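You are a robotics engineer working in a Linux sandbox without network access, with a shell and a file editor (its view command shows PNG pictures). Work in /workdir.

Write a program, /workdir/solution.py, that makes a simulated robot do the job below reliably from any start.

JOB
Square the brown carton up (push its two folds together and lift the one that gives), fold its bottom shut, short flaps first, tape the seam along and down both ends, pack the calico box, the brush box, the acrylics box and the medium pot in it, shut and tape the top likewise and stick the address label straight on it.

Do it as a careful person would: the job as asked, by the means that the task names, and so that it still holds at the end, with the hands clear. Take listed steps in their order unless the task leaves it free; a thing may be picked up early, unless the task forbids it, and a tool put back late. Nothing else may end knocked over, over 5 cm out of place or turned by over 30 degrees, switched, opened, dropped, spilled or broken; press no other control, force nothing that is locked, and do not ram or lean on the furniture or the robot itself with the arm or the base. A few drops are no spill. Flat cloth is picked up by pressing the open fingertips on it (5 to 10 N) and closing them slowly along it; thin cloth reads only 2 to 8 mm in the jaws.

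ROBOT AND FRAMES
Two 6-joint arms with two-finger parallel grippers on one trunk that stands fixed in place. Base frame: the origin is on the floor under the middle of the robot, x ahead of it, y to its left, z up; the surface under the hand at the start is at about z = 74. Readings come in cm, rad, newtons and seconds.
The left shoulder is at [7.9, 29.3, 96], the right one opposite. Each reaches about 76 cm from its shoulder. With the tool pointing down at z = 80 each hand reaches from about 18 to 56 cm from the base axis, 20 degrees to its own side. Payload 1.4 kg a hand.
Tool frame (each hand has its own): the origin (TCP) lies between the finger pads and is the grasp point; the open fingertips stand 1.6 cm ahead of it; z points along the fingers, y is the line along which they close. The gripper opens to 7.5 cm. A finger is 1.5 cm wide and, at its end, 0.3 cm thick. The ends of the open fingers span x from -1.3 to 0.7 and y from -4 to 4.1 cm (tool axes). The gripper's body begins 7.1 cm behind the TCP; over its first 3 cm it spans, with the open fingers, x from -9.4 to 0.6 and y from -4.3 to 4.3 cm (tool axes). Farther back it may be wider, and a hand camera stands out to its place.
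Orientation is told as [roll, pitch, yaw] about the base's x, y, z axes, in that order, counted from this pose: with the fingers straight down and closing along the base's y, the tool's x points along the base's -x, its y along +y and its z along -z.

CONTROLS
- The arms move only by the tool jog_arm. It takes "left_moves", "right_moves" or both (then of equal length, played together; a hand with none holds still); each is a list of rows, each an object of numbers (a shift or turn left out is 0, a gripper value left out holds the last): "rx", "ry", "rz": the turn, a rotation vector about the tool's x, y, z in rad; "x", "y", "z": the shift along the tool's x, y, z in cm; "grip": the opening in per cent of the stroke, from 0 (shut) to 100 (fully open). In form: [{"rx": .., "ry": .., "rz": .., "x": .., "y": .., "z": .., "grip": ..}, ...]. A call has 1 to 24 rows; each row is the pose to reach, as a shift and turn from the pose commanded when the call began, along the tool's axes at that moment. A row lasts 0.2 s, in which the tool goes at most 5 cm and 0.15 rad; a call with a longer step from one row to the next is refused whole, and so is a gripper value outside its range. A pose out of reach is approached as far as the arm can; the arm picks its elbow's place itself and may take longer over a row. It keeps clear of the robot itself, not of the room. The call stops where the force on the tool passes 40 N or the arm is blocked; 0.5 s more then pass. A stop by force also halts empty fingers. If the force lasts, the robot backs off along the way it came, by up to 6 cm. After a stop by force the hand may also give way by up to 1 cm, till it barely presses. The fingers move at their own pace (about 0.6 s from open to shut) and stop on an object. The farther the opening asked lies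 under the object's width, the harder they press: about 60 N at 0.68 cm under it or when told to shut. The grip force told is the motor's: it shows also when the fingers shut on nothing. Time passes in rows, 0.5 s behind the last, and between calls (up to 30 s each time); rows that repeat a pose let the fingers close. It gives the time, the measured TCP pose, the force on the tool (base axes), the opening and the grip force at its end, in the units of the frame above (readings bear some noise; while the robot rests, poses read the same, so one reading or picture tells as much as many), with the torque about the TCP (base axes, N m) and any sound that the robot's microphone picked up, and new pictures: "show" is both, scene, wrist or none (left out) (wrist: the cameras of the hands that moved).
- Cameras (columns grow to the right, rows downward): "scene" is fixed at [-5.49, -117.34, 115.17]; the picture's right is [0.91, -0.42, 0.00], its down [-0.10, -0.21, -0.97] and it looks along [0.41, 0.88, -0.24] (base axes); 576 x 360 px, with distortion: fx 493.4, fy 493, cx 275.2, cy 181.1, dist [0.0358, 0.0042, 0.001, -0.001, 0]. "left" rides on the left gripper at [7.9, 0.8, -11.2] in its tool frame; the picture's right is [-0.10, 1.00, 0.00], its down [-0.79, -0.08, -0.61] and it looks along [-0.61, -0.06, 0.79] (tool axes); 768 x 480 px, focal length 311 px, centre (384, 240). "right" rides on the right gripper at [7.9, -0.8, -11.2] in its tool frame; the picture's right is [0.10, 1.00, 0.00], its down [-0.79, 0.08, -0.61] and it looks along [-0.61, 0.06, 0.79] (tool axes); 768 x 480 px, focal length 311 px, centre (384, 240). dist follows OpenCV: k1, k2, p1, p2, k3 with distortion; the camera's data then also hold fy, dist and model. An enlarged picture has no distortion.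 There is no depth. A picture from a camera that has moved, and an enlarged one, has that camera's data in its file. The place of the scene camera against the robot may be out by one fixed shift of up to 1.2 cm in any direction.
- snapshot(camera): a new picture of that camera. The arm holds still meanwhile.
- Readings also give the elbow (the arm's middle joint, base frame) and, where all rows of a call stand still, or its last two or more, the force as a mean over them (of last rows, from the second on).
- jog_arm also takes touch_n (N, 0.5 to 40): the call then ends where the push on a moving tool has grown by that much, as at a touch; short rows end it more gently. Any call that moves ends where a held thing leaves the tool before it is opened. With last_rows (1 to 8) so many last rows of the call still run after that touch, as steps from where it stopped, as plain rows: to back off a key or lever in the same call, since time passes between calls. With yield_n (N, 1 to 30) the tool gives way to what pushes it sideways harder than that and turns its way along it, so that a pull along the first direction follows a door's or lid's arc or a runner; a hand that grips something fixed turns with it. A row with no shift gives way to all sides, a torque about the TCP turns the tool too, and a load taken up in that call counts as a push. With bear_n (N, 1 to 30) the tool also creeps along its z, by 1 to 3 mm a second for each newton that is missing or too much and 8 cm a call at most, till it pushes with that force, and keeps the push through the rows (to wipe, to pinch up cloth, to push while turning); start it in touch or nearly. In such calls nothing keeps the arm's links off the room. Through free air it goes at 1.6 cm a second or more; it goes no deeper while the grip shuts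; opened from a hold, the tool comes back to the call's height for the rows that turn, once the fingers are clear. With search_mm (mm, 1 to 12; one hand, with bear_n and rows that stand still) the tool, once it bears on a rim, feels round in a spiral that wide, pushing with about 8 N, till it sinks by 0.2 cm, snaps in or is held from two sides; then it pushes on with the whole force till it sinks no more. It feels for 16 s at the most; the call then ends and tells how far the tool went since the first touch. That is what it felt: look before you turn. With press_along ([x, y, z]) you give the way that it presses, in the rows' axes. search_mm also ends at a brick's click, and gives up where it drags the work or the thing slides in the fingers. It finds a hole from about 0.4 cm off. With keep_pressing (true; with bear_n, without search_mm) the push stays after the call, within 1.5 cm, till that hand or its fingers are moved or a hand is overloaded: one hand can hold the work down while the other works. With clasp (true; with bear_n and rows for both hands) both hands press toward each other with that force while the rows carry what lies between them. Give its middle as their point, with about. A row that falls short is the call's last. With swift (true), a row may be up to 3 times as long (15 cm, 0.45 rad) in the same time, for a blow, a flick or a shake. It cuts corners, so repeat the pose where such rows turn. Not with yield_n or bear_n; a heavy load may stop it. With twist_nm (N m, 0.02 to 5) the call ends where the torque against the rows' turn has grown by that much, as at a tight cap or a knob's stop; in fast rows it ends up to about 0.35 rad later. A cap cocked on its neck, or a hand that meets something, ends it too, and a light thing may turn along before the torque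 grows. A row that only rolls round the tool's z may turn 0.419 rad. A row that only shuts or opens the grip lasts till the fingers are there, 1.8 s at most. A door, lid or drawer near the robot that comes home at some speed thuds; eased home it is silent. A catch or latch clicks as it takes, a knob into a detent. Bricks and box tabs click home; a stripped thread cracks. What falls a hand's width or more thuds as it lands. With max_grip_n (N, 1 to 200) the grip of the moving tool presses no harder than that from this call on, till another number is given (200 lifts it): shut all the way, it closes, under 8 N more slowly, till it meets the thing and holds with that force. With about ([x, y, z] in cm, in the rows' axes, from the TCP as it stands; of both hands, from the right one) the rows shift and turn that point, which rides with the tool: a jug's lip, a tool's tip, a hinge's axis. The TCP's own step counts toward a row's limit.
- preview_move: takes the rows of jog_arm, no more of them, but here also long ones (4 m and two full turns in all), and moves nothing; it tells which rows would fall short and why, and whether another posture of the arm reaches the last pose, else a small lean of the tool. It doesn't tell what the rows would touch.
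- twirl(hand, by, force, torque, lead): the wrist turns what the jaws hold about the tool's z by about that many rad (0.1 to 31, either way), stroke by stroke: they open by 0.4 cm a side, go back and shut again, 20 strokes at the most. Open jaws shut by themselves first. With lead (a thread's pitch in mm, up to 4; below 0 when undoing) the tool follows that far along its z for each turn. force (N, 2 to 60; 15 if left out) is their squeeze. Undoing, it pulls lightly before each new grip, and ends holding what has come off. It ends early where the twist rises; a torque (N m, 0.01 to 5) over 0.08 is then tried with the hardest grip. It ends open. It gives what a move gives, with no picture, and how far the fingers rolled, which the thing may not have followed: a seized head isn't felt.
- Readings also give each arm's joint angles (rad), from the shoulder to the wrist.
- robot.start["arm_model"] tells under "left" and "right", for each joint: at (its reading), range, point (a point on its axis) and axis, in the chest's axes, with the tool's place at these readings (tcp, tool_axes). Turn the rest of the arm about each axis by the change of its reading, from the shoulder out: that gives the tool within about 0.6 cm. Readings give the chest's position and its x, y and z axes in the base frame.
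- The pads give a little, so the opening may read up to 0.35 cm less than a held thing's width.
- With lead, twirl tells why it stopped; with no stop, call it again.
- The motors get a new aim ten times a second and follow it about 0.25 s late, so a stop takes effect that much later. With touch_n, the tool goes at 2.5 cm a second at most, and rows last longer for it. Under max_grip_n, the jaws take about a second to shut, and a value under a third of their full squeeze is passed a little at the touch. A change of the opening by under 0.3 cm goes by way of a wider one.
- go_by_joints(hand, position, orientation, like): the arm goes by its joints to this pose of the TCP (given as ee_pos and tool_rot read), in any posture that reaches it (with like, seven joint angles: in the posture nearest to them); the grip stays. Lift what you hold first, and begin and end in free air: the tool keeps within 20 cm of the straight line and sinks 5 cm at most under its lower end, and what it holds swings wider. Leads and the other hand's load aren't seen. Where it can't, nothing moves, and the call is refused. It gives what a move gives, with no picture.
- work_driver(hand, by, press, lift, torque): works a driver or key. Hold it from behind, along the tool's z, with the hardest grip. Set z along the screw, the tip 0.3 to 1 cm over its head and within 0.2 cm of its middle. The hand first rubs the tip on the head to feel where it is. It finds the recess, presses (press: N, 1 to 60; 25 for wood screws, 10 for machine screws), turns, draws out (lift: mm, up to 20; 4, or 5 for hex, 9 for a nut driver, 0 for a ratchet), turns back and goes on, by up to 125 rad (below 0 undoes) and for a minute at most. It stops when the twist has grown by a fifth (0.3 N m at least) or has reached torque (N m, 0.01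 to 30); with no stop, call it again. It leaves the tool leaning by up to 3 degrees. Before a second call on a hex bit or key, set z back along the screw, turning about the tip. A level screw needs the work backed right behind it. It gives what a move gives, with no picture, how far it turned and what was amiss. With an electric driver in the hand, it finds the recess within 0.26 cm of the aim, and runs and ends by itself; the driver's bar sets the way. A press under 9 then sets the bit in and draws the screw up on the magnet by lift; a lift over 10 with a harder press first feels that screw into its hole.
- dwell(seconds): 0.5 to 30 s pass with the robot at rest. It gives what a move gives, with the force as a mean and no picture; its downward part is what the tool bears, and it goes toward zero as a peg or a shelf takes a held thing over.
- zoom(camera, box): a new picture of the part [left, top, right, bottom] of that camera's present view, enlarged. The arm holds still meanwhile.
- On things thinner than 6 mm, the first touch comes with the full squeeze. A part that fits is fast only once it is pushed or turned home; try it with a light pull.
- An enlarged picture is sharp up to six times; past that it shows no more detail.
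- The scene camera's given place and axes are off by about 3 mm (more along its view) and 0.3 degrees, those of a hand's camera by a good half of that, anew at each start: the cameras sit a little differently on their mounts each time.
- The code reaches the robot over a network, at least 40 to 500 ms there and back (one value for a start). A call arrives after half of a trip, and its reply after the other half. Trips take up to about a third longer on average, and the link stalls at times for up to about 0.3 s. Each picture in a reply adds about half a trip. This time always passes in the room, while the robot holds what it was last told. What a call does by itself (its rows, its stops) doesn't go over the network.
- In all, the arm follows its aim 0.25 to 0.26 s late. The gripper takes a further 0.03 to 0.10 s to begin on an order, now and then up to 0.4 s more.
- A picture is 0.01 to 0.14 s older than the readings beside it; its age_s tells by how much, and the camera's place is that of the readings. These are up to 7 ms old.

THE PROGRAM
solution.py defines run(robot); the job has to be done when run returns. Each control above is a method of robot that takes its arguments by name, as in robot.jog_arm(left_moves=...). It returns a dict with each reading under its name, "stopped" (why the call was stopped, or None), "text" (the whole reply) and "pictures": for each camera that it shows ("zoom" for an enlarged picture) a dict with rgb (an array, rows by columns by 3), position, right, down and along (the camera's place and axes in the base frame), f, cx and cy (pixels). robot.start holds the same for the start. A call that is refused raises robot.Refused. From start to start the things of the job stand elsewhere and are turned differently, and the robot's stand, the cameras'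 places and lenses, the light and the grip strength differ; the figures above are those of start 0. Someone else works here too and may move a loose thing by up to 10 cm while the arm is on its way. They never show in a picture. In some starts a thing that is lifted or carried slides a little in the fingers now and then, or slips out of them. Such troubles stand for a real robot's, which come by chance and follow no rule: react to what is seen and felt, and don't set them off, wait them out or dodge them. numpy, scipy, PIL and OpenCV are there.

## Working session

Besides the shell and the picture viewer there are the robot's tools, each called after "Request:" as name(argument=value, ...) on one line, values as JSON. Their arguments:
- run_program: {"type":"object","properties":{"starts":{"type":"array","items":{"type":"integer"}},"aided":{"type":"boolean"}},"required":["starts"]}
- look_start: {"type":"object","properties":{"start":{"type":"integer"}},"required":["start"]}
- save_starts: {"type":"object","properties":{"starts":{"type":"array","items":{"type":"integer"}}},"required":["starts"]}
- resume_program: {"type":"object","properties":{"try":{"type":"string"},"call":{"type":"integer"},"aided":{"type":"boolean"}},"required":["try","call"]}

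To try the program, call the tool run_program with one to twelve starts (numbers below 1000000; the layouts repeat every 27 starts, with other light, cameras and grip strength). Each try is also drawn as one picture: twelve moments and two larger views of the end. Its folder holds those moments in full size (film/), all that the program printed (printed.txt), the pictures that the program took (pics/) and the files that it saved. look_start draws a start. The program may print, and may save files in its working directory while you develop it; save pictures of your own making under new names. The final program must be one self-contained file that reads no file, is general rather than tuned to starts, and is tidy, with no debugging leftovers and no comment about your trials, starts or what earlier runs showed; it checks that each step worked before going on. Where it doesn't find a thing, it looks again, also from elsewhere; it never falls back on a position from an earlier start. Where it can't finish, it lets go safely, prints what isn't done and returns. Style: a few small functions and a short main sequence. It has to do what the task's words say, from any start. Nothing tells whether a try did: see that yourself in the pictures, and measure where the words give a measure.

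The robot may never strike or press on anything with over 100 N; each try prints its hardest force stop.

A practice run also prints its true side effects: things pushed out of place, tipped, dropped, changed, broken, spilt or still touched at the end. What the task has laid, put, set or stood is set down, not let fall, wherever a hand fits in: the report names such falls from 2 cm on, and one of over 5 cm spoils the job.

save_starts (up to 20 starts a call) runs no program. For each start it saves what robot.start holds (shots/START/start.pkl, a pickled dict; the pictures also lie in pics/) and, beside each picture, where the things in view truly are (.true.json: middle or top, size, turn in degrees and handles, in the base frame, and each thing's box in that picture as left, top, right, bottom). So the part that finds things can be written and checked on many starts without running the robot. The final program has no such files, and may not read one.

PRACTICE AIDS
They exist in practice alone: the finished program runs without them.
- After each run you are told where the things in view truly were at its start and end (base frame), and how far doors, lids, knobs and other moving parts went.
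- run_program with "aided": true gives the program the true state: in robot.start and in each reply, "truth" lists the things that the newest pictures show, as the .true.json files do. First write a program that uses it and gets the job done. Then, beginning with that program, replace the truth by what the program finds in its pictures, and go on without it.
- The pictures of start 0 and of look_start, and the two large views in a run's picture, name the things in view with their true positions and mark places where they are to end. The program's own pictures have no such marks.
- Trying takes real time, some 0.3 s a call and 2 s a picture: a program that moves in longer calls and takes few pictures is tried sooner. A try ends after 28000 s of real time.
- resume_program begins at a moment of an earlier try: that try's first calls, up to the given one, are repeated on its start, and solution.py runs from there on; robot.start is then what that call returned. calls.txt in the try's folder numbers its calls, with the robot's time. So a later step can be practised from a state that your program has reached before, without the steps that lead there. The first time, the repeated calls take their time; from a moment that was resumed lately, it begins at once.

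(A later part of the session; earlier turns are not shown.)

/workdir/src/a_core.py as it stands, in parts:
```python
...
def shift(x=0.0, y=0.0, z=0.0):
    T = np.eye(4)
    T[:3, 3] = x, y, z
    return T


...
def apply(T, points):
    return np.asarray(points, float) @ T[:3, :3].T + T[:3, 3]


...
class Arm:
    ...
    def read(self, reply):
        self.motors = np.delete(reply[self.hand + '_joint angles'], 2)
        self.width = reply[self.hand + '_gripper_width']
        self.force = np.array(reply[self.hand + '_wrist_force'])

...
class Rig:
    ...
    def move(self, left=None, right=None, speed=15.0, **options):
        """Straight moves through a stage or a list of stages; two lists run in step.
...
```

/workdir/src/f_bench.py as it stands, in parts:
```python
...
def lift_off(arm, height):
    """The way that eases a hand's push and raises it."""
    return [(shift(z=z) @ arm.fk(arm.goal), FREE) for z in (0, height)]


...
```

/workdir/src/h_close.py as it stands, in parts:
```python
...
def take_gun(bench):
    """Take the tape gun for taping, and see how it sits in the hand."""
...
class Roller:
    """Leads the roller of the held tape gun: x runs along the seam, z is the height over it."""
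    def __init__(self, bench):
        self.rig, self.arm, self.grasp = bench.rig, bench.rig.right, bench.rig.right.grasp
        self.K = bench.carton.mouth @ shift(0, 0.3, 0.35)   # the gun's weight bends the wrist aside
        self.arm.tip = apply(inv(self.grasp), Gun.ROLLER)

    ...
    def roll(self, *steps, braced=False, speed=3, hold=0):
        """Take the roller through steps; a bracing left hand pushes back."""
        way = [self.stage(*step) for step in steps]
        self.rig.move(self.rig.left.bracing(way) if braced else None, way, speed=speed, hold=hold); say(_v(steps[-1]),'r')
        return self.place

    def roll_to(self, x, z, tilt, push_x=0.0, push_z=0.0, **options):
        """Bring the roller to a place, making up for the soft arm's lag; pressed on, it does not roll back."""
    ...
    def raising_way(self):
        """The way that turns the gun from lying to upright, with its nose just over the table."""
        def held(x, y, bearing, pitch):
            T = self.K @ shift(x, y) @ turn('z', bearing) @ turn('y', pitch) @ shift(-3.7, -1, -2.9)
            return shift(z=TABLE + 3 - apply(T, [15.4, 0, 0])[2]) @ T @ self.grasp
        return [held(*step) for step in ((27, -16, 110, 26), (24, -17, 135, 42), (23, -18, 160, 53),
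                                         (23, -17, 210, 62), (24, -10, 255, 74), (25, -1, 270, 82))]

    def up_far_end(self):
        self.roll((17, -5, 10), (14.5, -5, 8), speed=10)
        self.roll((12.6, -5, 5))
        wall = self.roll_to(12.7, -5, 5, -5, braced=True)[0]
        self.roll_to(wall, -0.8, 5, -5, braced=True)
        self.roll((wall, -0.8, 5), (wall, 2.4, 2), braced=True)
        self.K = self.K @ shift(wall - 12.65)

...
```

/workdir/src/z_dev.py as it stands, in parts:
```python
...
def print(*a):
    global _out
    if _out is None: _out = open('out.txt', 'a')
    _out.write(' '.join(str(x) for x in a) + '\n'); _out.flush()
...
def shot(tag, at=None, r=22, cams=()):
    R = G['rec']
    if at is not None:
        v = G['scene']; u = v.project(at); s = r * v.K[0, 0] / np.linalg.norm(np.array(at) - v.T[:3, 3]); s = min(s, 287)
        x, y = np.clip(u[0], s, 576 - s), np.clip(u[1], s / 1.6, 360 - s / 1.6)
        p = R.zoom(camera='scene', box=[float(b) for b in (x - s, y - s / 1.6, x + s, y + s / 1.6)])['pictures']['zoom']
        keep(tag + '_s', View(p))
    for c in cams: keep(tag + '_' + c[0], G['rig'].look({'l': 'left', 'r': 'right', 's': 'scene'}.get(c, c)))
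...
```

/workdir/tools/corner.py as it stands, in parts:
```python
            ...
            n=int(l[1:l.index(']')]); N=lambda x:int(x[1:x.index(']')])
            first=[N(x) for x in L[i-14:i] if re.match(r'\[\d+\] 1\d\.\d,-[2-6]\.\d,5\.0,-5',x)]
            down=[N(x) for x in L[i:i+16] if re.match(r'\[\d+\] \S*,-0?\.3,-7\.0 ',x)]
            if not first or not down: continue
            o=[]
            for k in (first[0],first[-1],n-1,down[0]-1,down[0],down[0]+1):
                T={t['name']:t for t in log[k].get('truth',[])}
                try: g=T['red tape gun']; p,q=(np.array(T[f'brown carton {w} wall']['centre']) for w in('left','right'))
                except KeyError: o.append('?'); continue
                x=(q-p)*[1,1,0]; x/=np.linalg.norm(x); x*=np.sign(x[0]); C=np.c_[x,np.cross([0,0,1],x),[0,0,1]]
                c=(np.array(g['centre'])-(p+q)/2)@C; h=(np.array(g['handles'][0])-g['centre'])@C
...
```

```bash
cd /workdir && python3 - <<'P'
s=open('tools/corner.py').read()
s=s.replace("""                try: g=T['red tape gun']; p,q=(np.array(T[f'brown carton {w} wall']['centre']) for w in('left','right'))
                except KeyError: o.append('?'); continue
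""","""                try:
                    g=T['red tape gun']; e='top' if top else 'bottom'
                    a,b=(np.array(T[f'brown carton {w} {e} flap']['pivot']) for w in('front','back')); m=(a+b)/2-[0,0,4.8]
                    w=[np.array(T[f'brown carton {w} wall']['centre']) for w in('left','right') if f'brown carton {w} wall' in T][0]; m[2]=w[2]; p,q=w,2*m-w
                except (KeyError,IndexError): o.append('?'); continue
""")
open('tools/corner.py','w').write(s)
P
python3 tools/corner.py 110 111 114 118 124 | grep -E ' T |FAIL' | sort -k4,4 -s; ./lg 114:117 640 665 120; ./lg 114:129 472 490 120
```

```text
111  82 B FAIL 12.5,-0.2,-6.1 r-1 | 12.6, 0.2,-1.3 r+0 |  9.9, 0.9, 1.2 r+1 |  9.9, 0.9, 1.2 r+1 t0 |  7.3, 0.4, 1.2 r+0
111  82 B FAIL 12.7, 0.7,-6.4 r+2 | 12.7, 1.5,-1.2 r+3 |  9.8, 1.3, 1.3 r+3 |  9.8, 1.3, 1.3 r+3 t1 |  6.7, 1.3, 1.2 r+3
111  84 T FAIL 12.7, 1.0,-6.7 r+0 | 12.7, 1.0,-1.9 r+0 | 12.2, 1.5, 0.4 r+1 | 12.7,-1.0,-3.8 r-4 t-2 | 12.9,-1.4,-6.2 r-4
114 117 T FAIL ? | ? | ? | ? | ?
114 117 T FAIL 12.5,-0.6,-5.3 r+0 | 12.6,-0.9,-0.8 r+0 | 10.1, 0.1, 1.2 r+1 | 10.0,-0.1, 1.1 r+1 t-1 |  7.5,-0.1, 1.2 r+1
114 117 T FAIL 12.6,-0.7,-5.3 r+0 | 12.6,-1.0,-0.9 r+0 |  9.8,-0.2, 1.3 r+1 |  9.8,-0.2, 1.2 r+1 t-1 |  7.6,-0.4, 1.2 r+0
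114 121 B FAIL 12.6, 1.5,-5.3 r+1 | 12.5, 0.5,-0.8 r+0 | 11.2, 1.1, 1.6 r+1 | 12.6,-1.0,-2.3 r-4 t0 | 12.5,-1.6,-5.2 r-4
114 121 B FAIL 12.7, 0.8,-5.5 r+0 | 12.5, 0.8,-0.8 r+0 | 10.7, 1.3, 1.3 r+1 | 12.6,-1.9,-2.7 r-5 t1 | 12.6,-1.6,-5.3 r-4
114 124 T FAIL 12.6, 2.4,-6.8 r+3 | 12.6, 2.4,-0.9 r+3 | 10.5, 3.5, 1.4 r+5 | 10.5, 3.6, 1.3 r+5 t1 |  7.7, 3.4, 1.3 r+5
114 129 T FAIL 12.5,-0.6,-5.3 r+0 | 12.7,-1.0,-1.2 r-1 | 10.0,-0.2, 1.2 r+0 |  9.5,-0.4, 1.2 r+0 t0 |  6.6,-0.3, 1.2 r+0
114 129 T FAIL 12.6,-0.3,-5.2 r+0 | 12.6,-0.5,-0.9 r+0 |  9.9, 0.4, 1.2 r+1 |  9.2, 0.2, 1.2 r+1 t0 |  6.5, 0.0, 1.2 r+1
124 183 B FAIL 12.6, 1.4,-6.6 r+3 | 12.5, 1.3,-1.1 r+3 |  9.3, 3.0, 1.6 r+6 |  8.8, 1.8, 1.3 r+4 t0 |  6.5, 2.0, 1.3 r+4
110  10 T ok   12.7,-0.1,-4.1 r+1 | 12.7,-0.4,-0.2 r+1 |  9.9, 0.1, 2.4 r+1 |  9.0,-0.9, 1.5 r-1 t-1 |  5.8,-0.6, 1.4 r+0
110  33 T ok   12.5, 0.8,-5.8 r+0 | 12.6, 1.0,-0.6 r+1 |  9.7, 1.5, 1.6 r+2 |  9.3, 1.1, 1.3 r+1 t1 |  7.0, 1.5, 1.3 r+2
110  43 T ok   12.6,-0.6,-5.5 r-1 | 12.5,-0.6,-1.0 r-1 | 10.3, 0.2, 1.5 r+0 | 10.3,-0.0, 1.2 r+0 t0 |  6.8,-0.1, 1.2 r+0
110  67 T ok   12.5,-0.7,-5.4 r-1 | 12.4,-1.0,-0.8 r-1 | 10.2,-0.2, 1.3 r+0 |  9.9,-0.0, 1.2 r+0 t-0 |  6.9,-0.4, 1.2 r+0
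110  74 T ok   12.5, 0.8,-5.5 r+4 | 12.6, 0.7,-0.9 r+4 |  9.9, 1.3, 1.4 r+5 |  9.8, 1.4, 1.4 r+5 t-0 |  7.0, 1.3, 1.4 r+5
111 104 T ok   12.6, 0.4,-5.9 r+0 | 12.6, 0.5,-1.2 r+0 | 10.1, 0.8, 1.6 r+1 |  9.6, 0.2, 1.2 r+0 t0 |  6.7, 0.1, 1.2 r+0
111 107 T ok   12.5, 0.4,-5.5 r+0 | 12.5,-0.1,-1.0 r-1 | 10.0, 0.7, 1.5 r+1 |  9.7, 0.3, 1.2 r+0 t-0 |  6.9, 0.1, 1.2 r+0
111  81 T ok   12.7,-0.4,-5.3 r+0 | 12.7,-1.0,-0.9 r-1 | 10.5, 0.3, 1.4 r+1 | 10.3,-0.2, 1.2 r+0 t0 |  7.2,-0.4, 1.2 r+0
111  83 T ok   12.5,-0.3,-4.6 r+1 | 12.5,-1.0,-0.4 r+0 |  9.8,-0.2, 1.9 r+1 |  9.5,-0.6, 1.2 r+0 t-1 |  6.3,-0.8, 1.2 r+0
111  84 T ok   12.6,-0.2,-5.9 r-1 | 12.8,-0.1,-1.3 r-1 | 10.8, 0.9, 1.4 r+1 | 12.7,-2.1,-1.5 r-4 t2 | 12.7,-2.5,-3.6 r-4
111  84 T ok   12.7,-0.1,-5.6 r+0 | 12.6,-0.5,-1.3 r+0 | 10.4, 0.4, 1.5 r+1 | 10.3, 0.4, 1.3 r+1 t1 |  7.3, 0.3, 1.3 r+1
111  85 T ok   12.7, 0.9,-5.5 r+4 | 12.6, 0.4,-1.1 r+3 | 10.4, 1.2, 1.5 r+5 | 10.5, 0.8, 1.3 r+4 t-0 |  6.9, 0.8, 1.4 r+4
111  85 T ok   12.5,-0.5,-5.2 r+0 | 12.6,-1.3,-0.6 r-1 | 10.0,-0.2, 1.3 r+0 | 10.0, 0.1, 1.3 r+0 t0 |  6.7,-0.4, 1.3 r+0
111  89 T ok   12.6,-0.6,-5.5 r+0 | 12.5,-1.0,-0.6 r-1 | 10.6, 0.1, 1.4 r+1 | 10.4,-0.4, 1.2 r+0 t0 |  7.1,-0.5, 1.2 r+0
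111  93 T ok   12.7,-0.3,-5.5 r-1 | 12.6,-0.3,-1.0 r-1 | 10.0,-0.0, 1.5 r+0 |  9.8, 0.1, 1.2 r+0 t-0 |  6.7,-0.1, 1.2 r+0
114 113 T ok   12.7,-0.1,-4.8 r+1 | 12.7,-0.4,-1.0 r+0 |  9.8, 0.0, 1.5 r+1 |  9.2,-0.1, 1.2 r+1 t-1 |  6.2,-0.5, 1.3 r+0
114 114 T ok   12.7,-0.3,-5.3 r+0 | 12.6,-1.0,-1.4 r-1 | 10.4, 0.1, 1.5 r+1 |  9.8,-0.4, 1.2 r+0 t-1 |  6.2,-0.4, 1.2 r+0
114 118 T ok   12.4, 0.2,-5.2 r+0 | 12.4, 0.1,-0.8 r+0 | 10.0, 0.4, 1.5 r+1 |  9.7, 0.4, 1.3 r+1 t1 |  6.4, 0.3, 1.2 r+1
114 119 T ok   12.6,-0.4,-5.8 r+0 | 12.6,-0.4,-1.3 r+0 | 10.1, 0.1, 1.3 r+1 |  9.9, 0.1, 1.3 r+1 t-0 |  6.7,-0.0, 1.2 r+1
114 122 T ok   12.5, 0.1,-5.2 r+1 | 12.8,-0.4,-1.1 r+0 | 10.3, 0.3, 1.4 r+1 | 10.2, 0.3, 1.3 r+1 t-0 |  6.8, 0.1, 1.2 r+1
114 123 T ok   12.6,-0.1,-5.3 r+0 | 12.5,-0.1,-1.0 r+0 |  9.9, 0.3, 1.5 r+1 |  9.6,-0.1, 1.2 r+0 t-1 |  6.7,-0.2, 1.2 r+0
114 129 T ok   12.6,-0.5,-5.1 r+0 | 12.7,-1.0,-1.0 r-1 | 10.0,-0.2, 1.4 r+0 |  9.3,-0.4, 1.2 r+0 t-0 |  6.3,-0.5, 1.2 r+0
114 130 T ok   12.7,-0.5,-5.6 r+0 | 12.6,-0.3,-1.0 r+0 | 10.1, 0.0, 1.3 r+1 | 10.1, 0.0, 1.2 r+1 t-1 |  6.7,-0.1, 1.3 r+1
118 132 T ok   12.6, 0.1,-5.3 r+0 | 12.6, 0.2,-0.9 r+0 |  9.3, 0.6, 1.4 r+1 |  9.1, 0.1, 1.2 r+0 t-0 |  7.0, 0.3, 1.2 r+1
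118 133 T ok   12.7,-0.2,-5.2 r+0 | 12.7,-1.1,-1.0 r-1 |  9.4, 0.0, 1.5 r+0 |  9.2,-0.2, 1.1 r+0 t0 |  6.9,-0.2, 1.2 r+0
118 136 T ok   12.6,-1.4,-6.3 r-1 | 12.4,-0.7,-0.7 r+0 |  9.2,-0.1, 1.5 r+1 |  9.1,-0.2, 1.3 r+1 t-0 |  6.7,-0.2, 1.2 r+1
118 137 T ok   12.6,-0.7,-5.5 r+1 | 12.5,-1.2,-0.7 r+0 |  9.5,-0.3, 1.4 r+1 |  9.4,-0.2, 1.2 r+1 t0 |  6.6,-0.4, 1.2 r+1
118 137 T ok   12.7,-0.5,-5.2 r+1 | 12.5,-1.0,-0.6 r+0 |  9.5,-0.3, 1.3 r+1 |  9.4,-0.4, 1.3 r+1 t-0 |  6.9,-0.4, 1.2 r+1
118 138 T ok   12.7, 1.4,-6.3 r-1 | 12.5, 1.3,-1.9 r-1 |  9.5, 2.4, 1.5 r+1 |  9.1, 2.4, 1.2 r+1 t0 |  7.0, 1.3, 1.2 r+0
118 142 T ok   12.6,-0.4,-5.7 r+0 | 12.4,-0.4,-1.2 r+0 |  9.4, 0.0, 1.5 r+1 |  9.3,-0.5, 1.2 r+0 t0 |  6.5,-0.5, 1.2 r+0
118 148 T ok   12.6,-0.1,-6.0 r+0 | 12.5,-0.5,-1.1 r-1 |  9.5, 0.6, 1.6 r+1 |  9.4, 0.0, 1.2 r+0 t-0 |  7.3, 0.0, 1.2 r+0
118 151 T ok   12.6, 0.5,-6.6 r-1 | 12.6,-0.2,-1.3 r-2 |  9.6, 1.4, 1.4 r+1 |  9.4, 1.0, 1.2 r+0 t0 |  7.3, 1.0, 1.2 r+0
118 156 T ok   12.6, 0.2,-5.4 r+0 | 12.6, 0.2,-1.0 r+0 |  9.6, 1.1, 1.5 r+2 |  9.0, 0.5, 1.3 r+1 t-0 |  7.0, 0.3, 1.2 r+1
[640] find tape g  s0.77 56.7,-48.5,45.4  err -.4,-.1,2.4
[644] 14.5,-5.0,8.0 r d-.8,-.8,-1.4 F0,-0,2 | C.1,.3 y0
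[645] 12.6,-5.0,5.0 r d.8,-.6,-.8 F-1,0,0 | C.1,.3 y0
[646] 12.7,-5.0,5.0,-5.0,0.0 r d.6,-.4,-.7 F-5,-0,1 | C.1,.3 y0 <rip>
[647] 12.7,-4.6,5.0,-5.0,0.0 r d.6,-.4,-.8 F-5,-0,1 | C.1,.3 y0
[648] 13.3,-0.8,5.0,-5.0,0.0 r d0,-.8,-1.1 F-5,0,1 | C.1,.3 y0 <snap, rip, rip>
[649] 13.3,-0.1,5.0,-5.0,0.0 r d0,-.9,-.9 F-5,0,2 | C.1,.3 y0
[650] 13.3,2.4,2.0 r d.1,-.4,-.1 F-0,0,0 | C.1,.3 y0
[651] 9.6,2.3,.0,.0,.0 r d-.2,-.3,-.7 F0,0,0 | C.1,.3 y0
[652] 9.7,2.7,.0,.0,.0 r d-.7,-.3,-.8 F0,-0,0 | C.1,.3 y0 W? F 90 90 90 48
[653] 10.0,3.0,0.0,0.0,0.0 r d-.2,-.3,-.2 F-0,0,-0 | C.1,.3 y0 W? F 90 90 90 45
[654] 9.9,2.7,.0,.0,.0 r d0,-.6,-.3 F0,1,0 | C.1,.3 y0
[655] 9.7,1.0,.0 r d.2,-.3,-.1 F0,1,-0 | C.1,.3 y0
[656] 9.9,.9,.0,-.3,-7.0 r d-.1,-.2,.2 F-0,1,-8 | C.1,.3 y0
[657] 5.7,1.1,10.0,-0.5,-7.0 r d1.8,.1,0 F-1,-1,-5 | C.1,.3 y0 W? F 90 90 90 41
[658] 4.6,1.1,10.0,-0.5,-7.0 r d1.0,.1,.0 F-1,-0,-6 | C.1,.3 y0 W? F 90 90 90 40
[660] -2.0,1.2,25.0,-0.8,-7.5 r d-.1,.1,.1 F-1,-1,-6 | C.1,.3 y1 W90 F 90 90 90 41 <snap>
[661] -7.5,1.3,38.0,-0.8,-7.5 r d-.3,.2,.1 F-1,-1,-6 | C.1,.3 y1 W90 F 90 90 90 40
[662] -9.6,1.4,42.0,-0.8,-7.5 r d-.1,.1,.0 F-1,-0,-7 | C.1,.3 y1
[663] -13.5,1.4,47.0 r d.5,-.9,-1.0 F-4,-3,4 | C.1,.3 y1 W90 F 87 51 87 43
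[665] brace l d-.8,-.9,-.2 F-3,1,-11 | C.1,.3 y1 W90 F 90 90 90 43
[480] find carton  s0.90 49.5,-13.6,-36.3,90.6 103,80,103,68 err -.1,-.1,.3,2.1 88 F 88 52 88 53
[484] clasp l d.3,.5,.5 F5,-0,4 r d.1,-1.0,-.2 F-7,1,0 | C0,.2 y-2 W88 F 88 52 88 53
[485] down l d.2,.5,.6 F8,-0,1 r d-.2,-.5,-.8 F-6,-1,-0 | C-.2,.2 y-2
[489] find carton  s0.87 47.1,-16.0,-44.4,91.5 103,80,104,63 err -.2,.2,-.7,3.0 88 F 88 52 88 52
```

```bash
cd /workdir && cat > exp/c1.py <<'P'
def experiment(rig,S):
    b=S['bench']; b.gun.__init__(b.gun.values); take_gun(b)
    arm, r = rig.right, Roller(b)
    rig.move(right=lift_off(arm, 3.5) + r.raising_way(), speed=12, hold=0)
    r.up_far_end()
    r.roll_to(8.9, 2.3, 0)
    x, top = r.roll((9, 1, 0), hold=2)
    r.roll((x, top, 0, -0.3, -7), hold=2); shot('td',apply(r.K,[10,0,0]),9)
    r.roll((x, top, 0, -0.3, -11), hold=2)
    r.roll((x, top, 0, -0.3, -14), hold=2)
    for dy in (-1,-1):
        r.roll((x, top, 0),(x,2.9,0)); r.K = r.K @ shift(y=dy); r.roll((x,2.9,0),(9,1,0)); r.roll((x,top,0,-.3,-7),hold=2)
    shot('td2',apply(r.K,[10,0,0]),9)
P
./mk exp/c1.py runs/124_start183/ck_fold1.pkl nodry
```

```text
23:01:45
```

Request:
resume_program(try="124_start183", call=192, aided=true)

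```text
start 183: the program ran to its end; ended at 532 s after 31 calls; force stops 0; side effects: kit carton front bottom is still touched; kit gun is still touched; picture: runs/126_start183/film.png
truly, at the start (base frame, cm): calico box middle [48.5, -4.5, 75.8], turned 14.0 degrees; brown carton inside top [51.6, -24.9, 81.8], turned -101.0 degrees; brush box middle [38.9, -0.8, 75.0], turned 51.0 degrees; acrylics box middle [40.0, 19.8, 75.7], turned 151.0 degrees; medium pot middle [49.1, 13.1, 75.9], turned 107.0 degrees; address label middle [58.5, 6.9, 81.5], turned -76.0 degrees; brown carton left bottom flap middle [48.3, -20.6, 74.8], turned to 0.0 degrees (shut 90.0, open 0.0); brown carton front bottom flap middle [47.2, -24.0, 74.2], turned to 0.0 degrees (shut 90.0, open 0.0); brown carton back bottom flap middle [44.3, -38.7, 75.1], turned to 0.0 degrees (shut 90.0, open 0.0); brown carton left wall middle [56.4, -22.2, 74.8], turned to 2.0 degrees (shut 90.0, open 0.0); brown carton right bottom flap middle [44.0, -42.2, 74.4], turned to -0.0 degrees (shut 90.0, open 0.0); brown carton back wall middle [52.8, -40.4, 75.1], turned to 178.0 degrees (shut 90.0, open 0.0); label feeder middle [62.1, 7.8, 77.7], turned -76.0 degrees; brown carton right wall middle [52.1, -43.9, 74.4], turned to 2.0 degrees (shut 90.0, open 0.0); brown carton left top flap middle [64.5, -23.8, 74.8], turned to 0.0 degrees (shut 90.0, open 0.0); brown carton front top flap middle [64.2, -27.3, 74.2], turned to 0.0 degrees (shut 90.0, open 0.0)
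truly, at the end (base frame, cm): brown carton middle [41.0, -20.6, 86.4], turned -41.0 degrees; calico box middle [28.6, 14.3, 75.8], turned 89.0 degrees; brown carton inside top [46.0, -14.8, 90.6], turned -41.0 degrees; brush box middle [49.9, 22.1, 75.0], turned -27.0 degrees; acrylics box middle [40.0, 19.8, 75.7], turned 151.0 degrees; medium pot middle [49.1, 13.1, 75.9], turned 107.0 degrees; address label middle [58.5, 6.9, 81.5], turned -76.0 degrees; brown carton front bottom flap middle [43.5, -17.7, 91.2], turned to 90.3 degrees (shut 90.0, open 0.0); brown carton back bottom flap middle [48.5, -11.9, 91.2], turned to 90.1 degrees (shut 90.0, open 0.0); brown carton right bottom flap middle [51.5, -19.7, 90.8], turned to 90.0 degrees (shut 90.0, open 0.0); brown carton left bottom flap middle [40.5, -10.0, 90.8], turned to 90.0 degrees (shut 90.0, open 0.0); red tape gun middle [56.0, -25.4, 106.8], turned 32.0 degrees; brown carton back wall middle [51.1, -9.0, 86.4], turned to 89.9 degrees (shut 90.0, open 0.0); brown carton right wall middle [54.4, -22.2, 86.4], turned to 90.1 degrees (shut 90.0, open 0.0); brown carton left wall middle [37.6, -7.4, 86.4], turned to 90.1 degrees (shut 90.0, open 0.0); brown carton front top flap middle [41.3, -20.3, 77.7], turned to 6.5 degrees (shut 90.0, open 0.0)
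truly, parts that move: brown carton left bottom flap turns from 90 (shut) to 0 (open) degrees: 0 at the start, -2.4 to 113.6 on the way, 90 at the end; brown carton front bottom flap turns from 90 (shut) to 0 (open) degrees: 0 at the start, -0.1 to 90.3 on the way, 90.3 at the end; brown carton back bottom flap turns from 90 (shut) to 0 (open) degrees: 0 at the start, 0 to 90.2 on the way, 90.1 at the end; brown carton left wall turns from 90 (shut) to 0 (open) degrees: 2 at the start, 2 to 135 on the way, 90.1 at the end; brown carton right bottom flap turns from 90 (shut) to 0 (open) degrees: -0 at the start, -0 to 112.5 on the way, 90 at the end; brown carton back wall turns from 90 (shut) to 0 (open) degrees: 178 at the start, 45 to 178 on the way, 89.9 at the end; brown carton right wall turns from 90 (shut) to 0 (open) degrees: 2 at the start, 2 to 135 on the way, 90.1 at the end; brown carton left top flap turns from 90 (shut) to 0 (open) degrees: 0 at the start, 0 to 0 on the way, 0 at the end
```

```bash
cd /workdir; ./lg 126:183 192 260 130; python3 tools/corner.py 126; ls runs/126_start183/v | grep td
```

```text
[194] find tape g  s0.84 56.6,-50.7,42.3
[196] find tape g  s0.88 56.9,-51.4,41.5  err .0,-.6,-.5
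[201] find tape g  s0.77 57.4,-51.6,42.4  err -.2,-.2,1.4
[204] 14.5,-5.0,8.0 r d.0,.1,-.5 F-0,-1,3 | C.1,-.1 y1  W90 F 90 89 90 90
[205] 12.6,-5.0,5.0 r d.6,-.2,-.7 F-1,-1,2 | C.1,-.1 y1
[206] 12.7,-5.0,5.0,-5.0,0.0 r d.5,0,-.6 F-6,-1,2 | C.1,-.1 y1
[207] 12.7,-4.7,5.0,-5.0,0.0 r d.5,-.1,-.2 F-5,-0,2 | C.1,-.1 y1
[208] 13.2,-0.8,5.0,-5.0,0.0 r d0,-.3,-.6 F-5,-0,2 | C.1,-.1 y1 <rip, rip>
[209] 13.2,-0.5,5.0,-5.0,0.0 r d.1,-.4,-.6 F-5,0,1 | C.1,-.1 y1
[210] 13.2,2.4,2.0 r d.0,0,-.3 F-1,-0,1 | C.1,-.1 y1
[211] 8.9,2.3,.0,.0,.0 r d.2,.0,-.5 F-0,-0,2 | C.1,-.1 y1 <rip>
[212] 9.0,1.0,.0 r d.1,.5,.9 F-0,0,-0 | C.1,-.1 y1
[213] 9.1,1.9,.0,-.3,-7.0 r d-.2,.3,-.1 F-0,-0,-5 | C.1,-.1 y1  W90 F 90 90 90 90
[215] 9.1,1.9,0.0,-0.3,-11.0 r d-.2,.2,-.2 F-0,-0,-9 | C.1,-.1 y1
[216] 9.1,1.9,0.0,-0.3,-14.0 r d-.1,.2,-.4 F-0,-0,-13 | C.1,-.1 y1
[217] 9.1,2.9,.0 r d-.1,0,-.3 F-0,-0,1 | C.0,-.2 y1
[218] 9.0,1.0,.0 r d.4,.4,.6 F-0,0,-0 | C.0,-.2 y1
[219] 9.1,1.9,.0,-.3,-7.0 r d.2,.3,-.2 F-0,-0,-6 | C.0,-.2 y1
[220] 9.1,2.9,.0 r d0,-.1,-1.0 F-0,-1,2 | C.0,-.2 y1
[221] 9.0,1.0,.0 r d.4,.6,.6 F-0,-0,0 | C.0,-.2 y1
[222] 9.1,1.9,.0,-.3,-7.0 r d.2,.4,-.2 F-1,-1,-6 | C.0,-.2 y1
end 223 calls 532 s real 63 cpu 2
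214_td_s.jpg
214_td_s.pkl
223_td2_s.jpg
223_td2_s.pkl
```

```bash
cd /workdir && cat > exp/c1.py <<'P'
def experiment(rig,S):
    b=S['bench']; b.gun.__init__(b.gun.values); take_gun(b)
    arm, r = rig.right, Roller(b)
    rig.move(right=lift_off(arm, 3.5) + r.raising_way(), speed=12, hold=0)
    r.up_far_end()
    r.K = r.K @ shift(y=2.4); r.roll((12.6,3.2,0))
    r.roll_to(8.9, 2.9, 0)
    for k in range(6):
        x, top = r.roll((9, 1, 0), hold=2); h=rig.reply.get('heard','')
        r.roll((x, top, 0, -0.3, -7), hold=2); h+=rig.reply.get('heard','')
        if h: break
        r.roll((x, top, 0),(x,2.9,0)); r.K = r.K @ shift(y=-.6); r.roll((x,2.9,0))
    print(rig.reply['text'][-300:])
P
./mk exp/c1.py runs/124_start183/ck_fold1.pkl nodry; sed -i 's/L\[i-14:i\]/L[max(i-14,0):i]/; s/for k in (first\[0\],first\[-1\],n-1,down\[0\]-1,down\[0\],down\[0\]+1):/for k in (first[0],first[-1],n-1,*[d+j for d in down for j in(-1,0)]):/; s/L\[i:i+16\]/L[i:i+40]/' tools/corner.py
```

```text
23:09:27
```

Request:
resume_program(try="124_start183", call=192, aided=true)

```text
start 183: the program ran to its end; ended at 543 s after 36 calls; force stops 0; side effects: kit carton front bottom is still touched; kit gun is still touched; picture: runs/127_start183/film.png
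truly, at the start (base frame, cm): calico box middle [48.5, -4.5, 75.8], turned 14.0 degrees; brown carton inside top [51.6, -24.9, 81.8], turned -101.0 degrees; brush box middle [38.9, -0.8, 75.0], turned 51.0 degrees; acrylics box middle [40.0, 19.8, 75.7], turned 151.0 degrees; medium pot middle [49.1, 13.1, 75.9], turned 107.0 degrees; address label middle [58.5, 6.9, 81.5], turned -76.0 degrees; brown carton left bottom flap middle [48.3, -20.6, 74.8], turned to 0.0 degrees (shut 90.0, open 0.0); brown carton front bottom flap middle [47.2, -24.0, 74.2], turned to 0.0 degrees (shut 90.0, open 0.0); brown carton back bottom flap middle [44.3, -38.7, 75.1], turned to 0.0 degrees (shut 90.0, open 0.0); brown carton left wall middle [56.4, -22.2, 74.8], turned to 2.0 degrees (shut 90.0, open 0.0); brown carton right bottom flap middle [44.0, -42.2, 74.4], turned to -0.0 degrees (shut 90.0, open 0.0); brown carton back wall middle [52.8, -40.4, 75.1], turned to 178.0 degrees (shut 90.0, open 0.0); label feeder middle [62.1, 7.8, 77.7], turned -76.0 degrees; brown carton right wall middle [52.1, -43.9, 74.4], turned to 2.0 degrees (shut 90.0, open 0.0); brown carton left top flap middle [64.5, -23.8, 74.8], turned to 0.0 degrees (shut 90.0, open 0.0); brown carton front top flap middle [64.2, -27.3, 74.2], turned to 0.0 degrees (shut 90.0, open 0.0)
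truly, at the end (base frame, cm): brown carton middle [41.0, -20.6, 86.4], turned -41.0 degrees; calico box middle [28.6, 14.3, 75.8], turned 89.0 degrees; brown carton inside top [46.0, -14.8, 90.6], turned -41.0 degrees; acrylics box middle [40.0, 19.8, 75.7], turned 151.0 degrees; brown carton front bottom flap middle [43.5, -17.7, 91.2], turned to 90.3 degrees (shut 90.0, open 0.0); brown carton back bottom flap middle [48.5, -11.9, 91.2], turned to 90.3 degrees (shut 90.0, open 0.0); brown carton right bottom flap middle [51.5, -19.7, 90.8], turned to 90.0 degrees (shut 90.0, open 0.0); red tape gun middle [57.3, -23.3, 106.8], turned -31.0 degrees; brown carton back wall middle [51.1, -9.0, 86.4], turned to 89.9 degrees (shut 90.0, open 0.0); brown carton right wall middle [54.4, -22.2, 86.4], turned to 90.1 degrees (shut 90.0, open 0.0); brown carton front top flap middle [41.3, -20.3, 77.7], turned to 6.4 degrees (shut 90.0, open 0.0); brown carton right top flap middle [54.4, -22.2, 78.1], turned to 0.1 degrees (shut 90.0, open 0.0); brown carton left top flap middle [37.6, -7.4, 78.1], turned to 0.0 degrees (shut 90.0, open 0.0); label feeder middle [62.1, 7.8, 77.7], turned -76.0 degrees; carton leaflet middle [85.6, -22.7, 87.3], turned -74.0 degrees
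truly, parts that move: brown carton left bottom flap turns from 90 (shut) to 0 (open) degrees: 0 at the start, 0 to 90 on the way, 90 at the end; brown carton front bottom flap turns from 90 (shut) to 0 (open) degrees: 0 at the start, 0 to 90.3 on the way, 90.3 at the end; brown carton back bottom flap turns from 90 (shut) to 0 (open) degrees: 0 at the start, 0 to 90.3 on the way, 90.3 at the end; brown carton left wall turns from 90 (shut) to 0 (open) degrees: 2 at the start, 2 to 90.2 on the way, 90.2 at the end; brown carton right bottom flap turns from 90 (shut) to 0 (open) degrees: -0 at the start, -0 to 90 on the way, 90 at the end; brown carton back wall turns from 90 (shut) to 0 (open) degrees: 178 at the start, 89.8 to 178 on the way, 89.9 at the end; brown carton right wall turns from 90 (shut) to 0 (open) degrees: 2 at the start, 2 to 90.2 on the way, 90.1 at the end; brown carton left top flap turns from 90 (shut) to 0 (open) degrees: 0 at the start, 0 to 0 on the way, 0 at the end
```

```bash
cd /workdir; ./lg 127:183 200 260 130; python3 tools/corner.py 126 127
```

```text
[202] find tape g  s0.77 56.9,-51.3,44.2  err -.1,-.4,2.2
[205] 14.5,-5.0,8.0 r d-.4,.0,-.8 F-0,-1,2 | C.1,-.1 y1 W90 F 90 89 ? 90
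[206] 12.6,-5.0,5.0 r d-.1,-.2,-.9 F-0,-0,2 | C.1,-.1 y1
[207] 12.7,-5.0,5.0,-5.0,0.0 r d-.1,.0,-.9 F-5,-1,2 | C.1,-.1 y1
[208] 12.7,-4.5,5.0,-5.0,0.0 r d-.2,.0,-.7 F-5,-1,2 | C.1,-.1 y1
[209] 12.5,-0.8,5.0,-5.0,0.0 r d0,.0,-.7 F-5,-1,2 | C.1,-.1 y1 <rip, rip>
[210] 12.5,-0.4,5.0,-5.0,0.0 r d.0,.0,-.9 F-5,-1,2 | C.1,-.1 y1
[211] 12.5,2.4,2.0 r d0,-.1,-.4 F-1,-0,1 | C.1,-.1 y1
[212] 12.6,3.2,0.0 r d.2,-.1,-.5 F-0,-0,1 | C.1,-.1 y1
[213] 8.9,2.9,.0,.0,.0 r d-.3,-.2,-.9 F0,-0,2 | C.1,-.1 y1
[214] 9.1,3.4,.0,.0,.0 r d-.5,.1,-.1 F-0,-0,1 | C.1,-.1 y1
[215] 9.0,1.0,.0 r d.1,.4,.3 F-0,0,1 | C.1,-.1 y1
[216] 9.1,1.3,.0,-.3,-7.0 r d-.5,.4,0 F-0,-0,-6 | C.1,-.1 y1 W90 F 90 90 ? 90
[217] 9.1,2.9,.0 r d-.8,.2,-.2 F-0,-1,1 | C.1,-.1 y1 W90 F 90 89 ? 90
[218] 9.1,2.9,.0 r d-.7,.0,-.6 F0,-0,2 | C.1,-.1 y1
[219] 9.0,1.0,.0 r d0,.3,.3 F-0,0,0 | C.1,-.1 y1
[220] 9.0,1.3,.0,-.3,-7.0 r d-.1,.3,-.1 F-0,-1,-6 | C.1,-.1 y1 W90 F 90 90 ? 90
[221] 9.0,2.9,.0 r d-.2,-.1,-.6 F-0,-1,1 | C.1,-.1 y1 W90 F 90 89 ? 90
[222] 9.0,2.9,.0 r d-.3,.1,-.6 F0,-0,2 | C.1,-.1 y1
[223] 9.0,1.0,.0 r d.0,.3,.3 F0,0,0 | C.1,-.1 y1
[224] 9.0,1.3,.0,-.3,-7.0 r d-.1,.2,-.2 F-0,-0,-6 | C.1,-.1 y1 W90 F 90 90 ? 90
[225] 9.0,2.9,.0 r d-.3,-.1,-.4 F-0,-0,1 | C.1,-.1 y1 W90 F 90 89 ? 90
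[226] 9.0,2.9,.0 r d-.5,-.3,-.8 F0,-0,2 | C.1,-.1 y1
[227] 9.0,1.0,.0 r d.1,.3,.4 F-0,0,1 | C.1,-.1 y1
[228] 9.1,1.4,.0,-.3,-7.0 r d-.1,.3,-.1 F-0,-0,-6 | C.1,-.1 y1 W90 F 90 90 ? 90 <rip>
int angles: [-0.061, 0.295, 0.0, 1.319, 0.496, 0.74, -0.454]
right_elbow: [15.7, -30.6, 121.3]
right joints allow a turn about the tool's z of: [2.618, -1.571]
chest position: [-0.01, 0.02, 96.0]
chest axes: [[1.0, 0.0, 0.0001], [0.0, 1.0, -0.0001], [-0.0001, 0.0001, 1.0]]
heard: rip
stops so far: 5
end 228 calls 543 s real 82 cpu 2
126 183 B ok   12.7, 1.1,-6.0 r+2 | 12.6, 0.8,-1.5 r+2 |  9.5, 1.9, 1.6 r+4 |  9.2, 1.1, 1.3 r+2 t-0 |  9.8, 0.7, 1.4 r+4 |  9.6, 0.5, 1.2 r+3 |  9.8,-0.2, 1.3 r+4 |  9.7,-0.7, 1.3 r+3
127 183 B FAIL 12.5, 0.5,-5.7 r+0 | 12.6, 0.4,-1.2 r+0 |  9.4, 3.5, 1.4 r+1 |  9.1, 2.9, 1.2 r+0 t1 |  9.6, 2.6, 1.5 r+1 |  9.2, 2.2, 1.2 r+0 |  9.6, 2.1, 1.5 r+1 |  9.2, 1.6, 1.2 r+0 |  9.8, 1.7, 1.4 r+1 |  9.5, 1.1, 1.2 r+0
```

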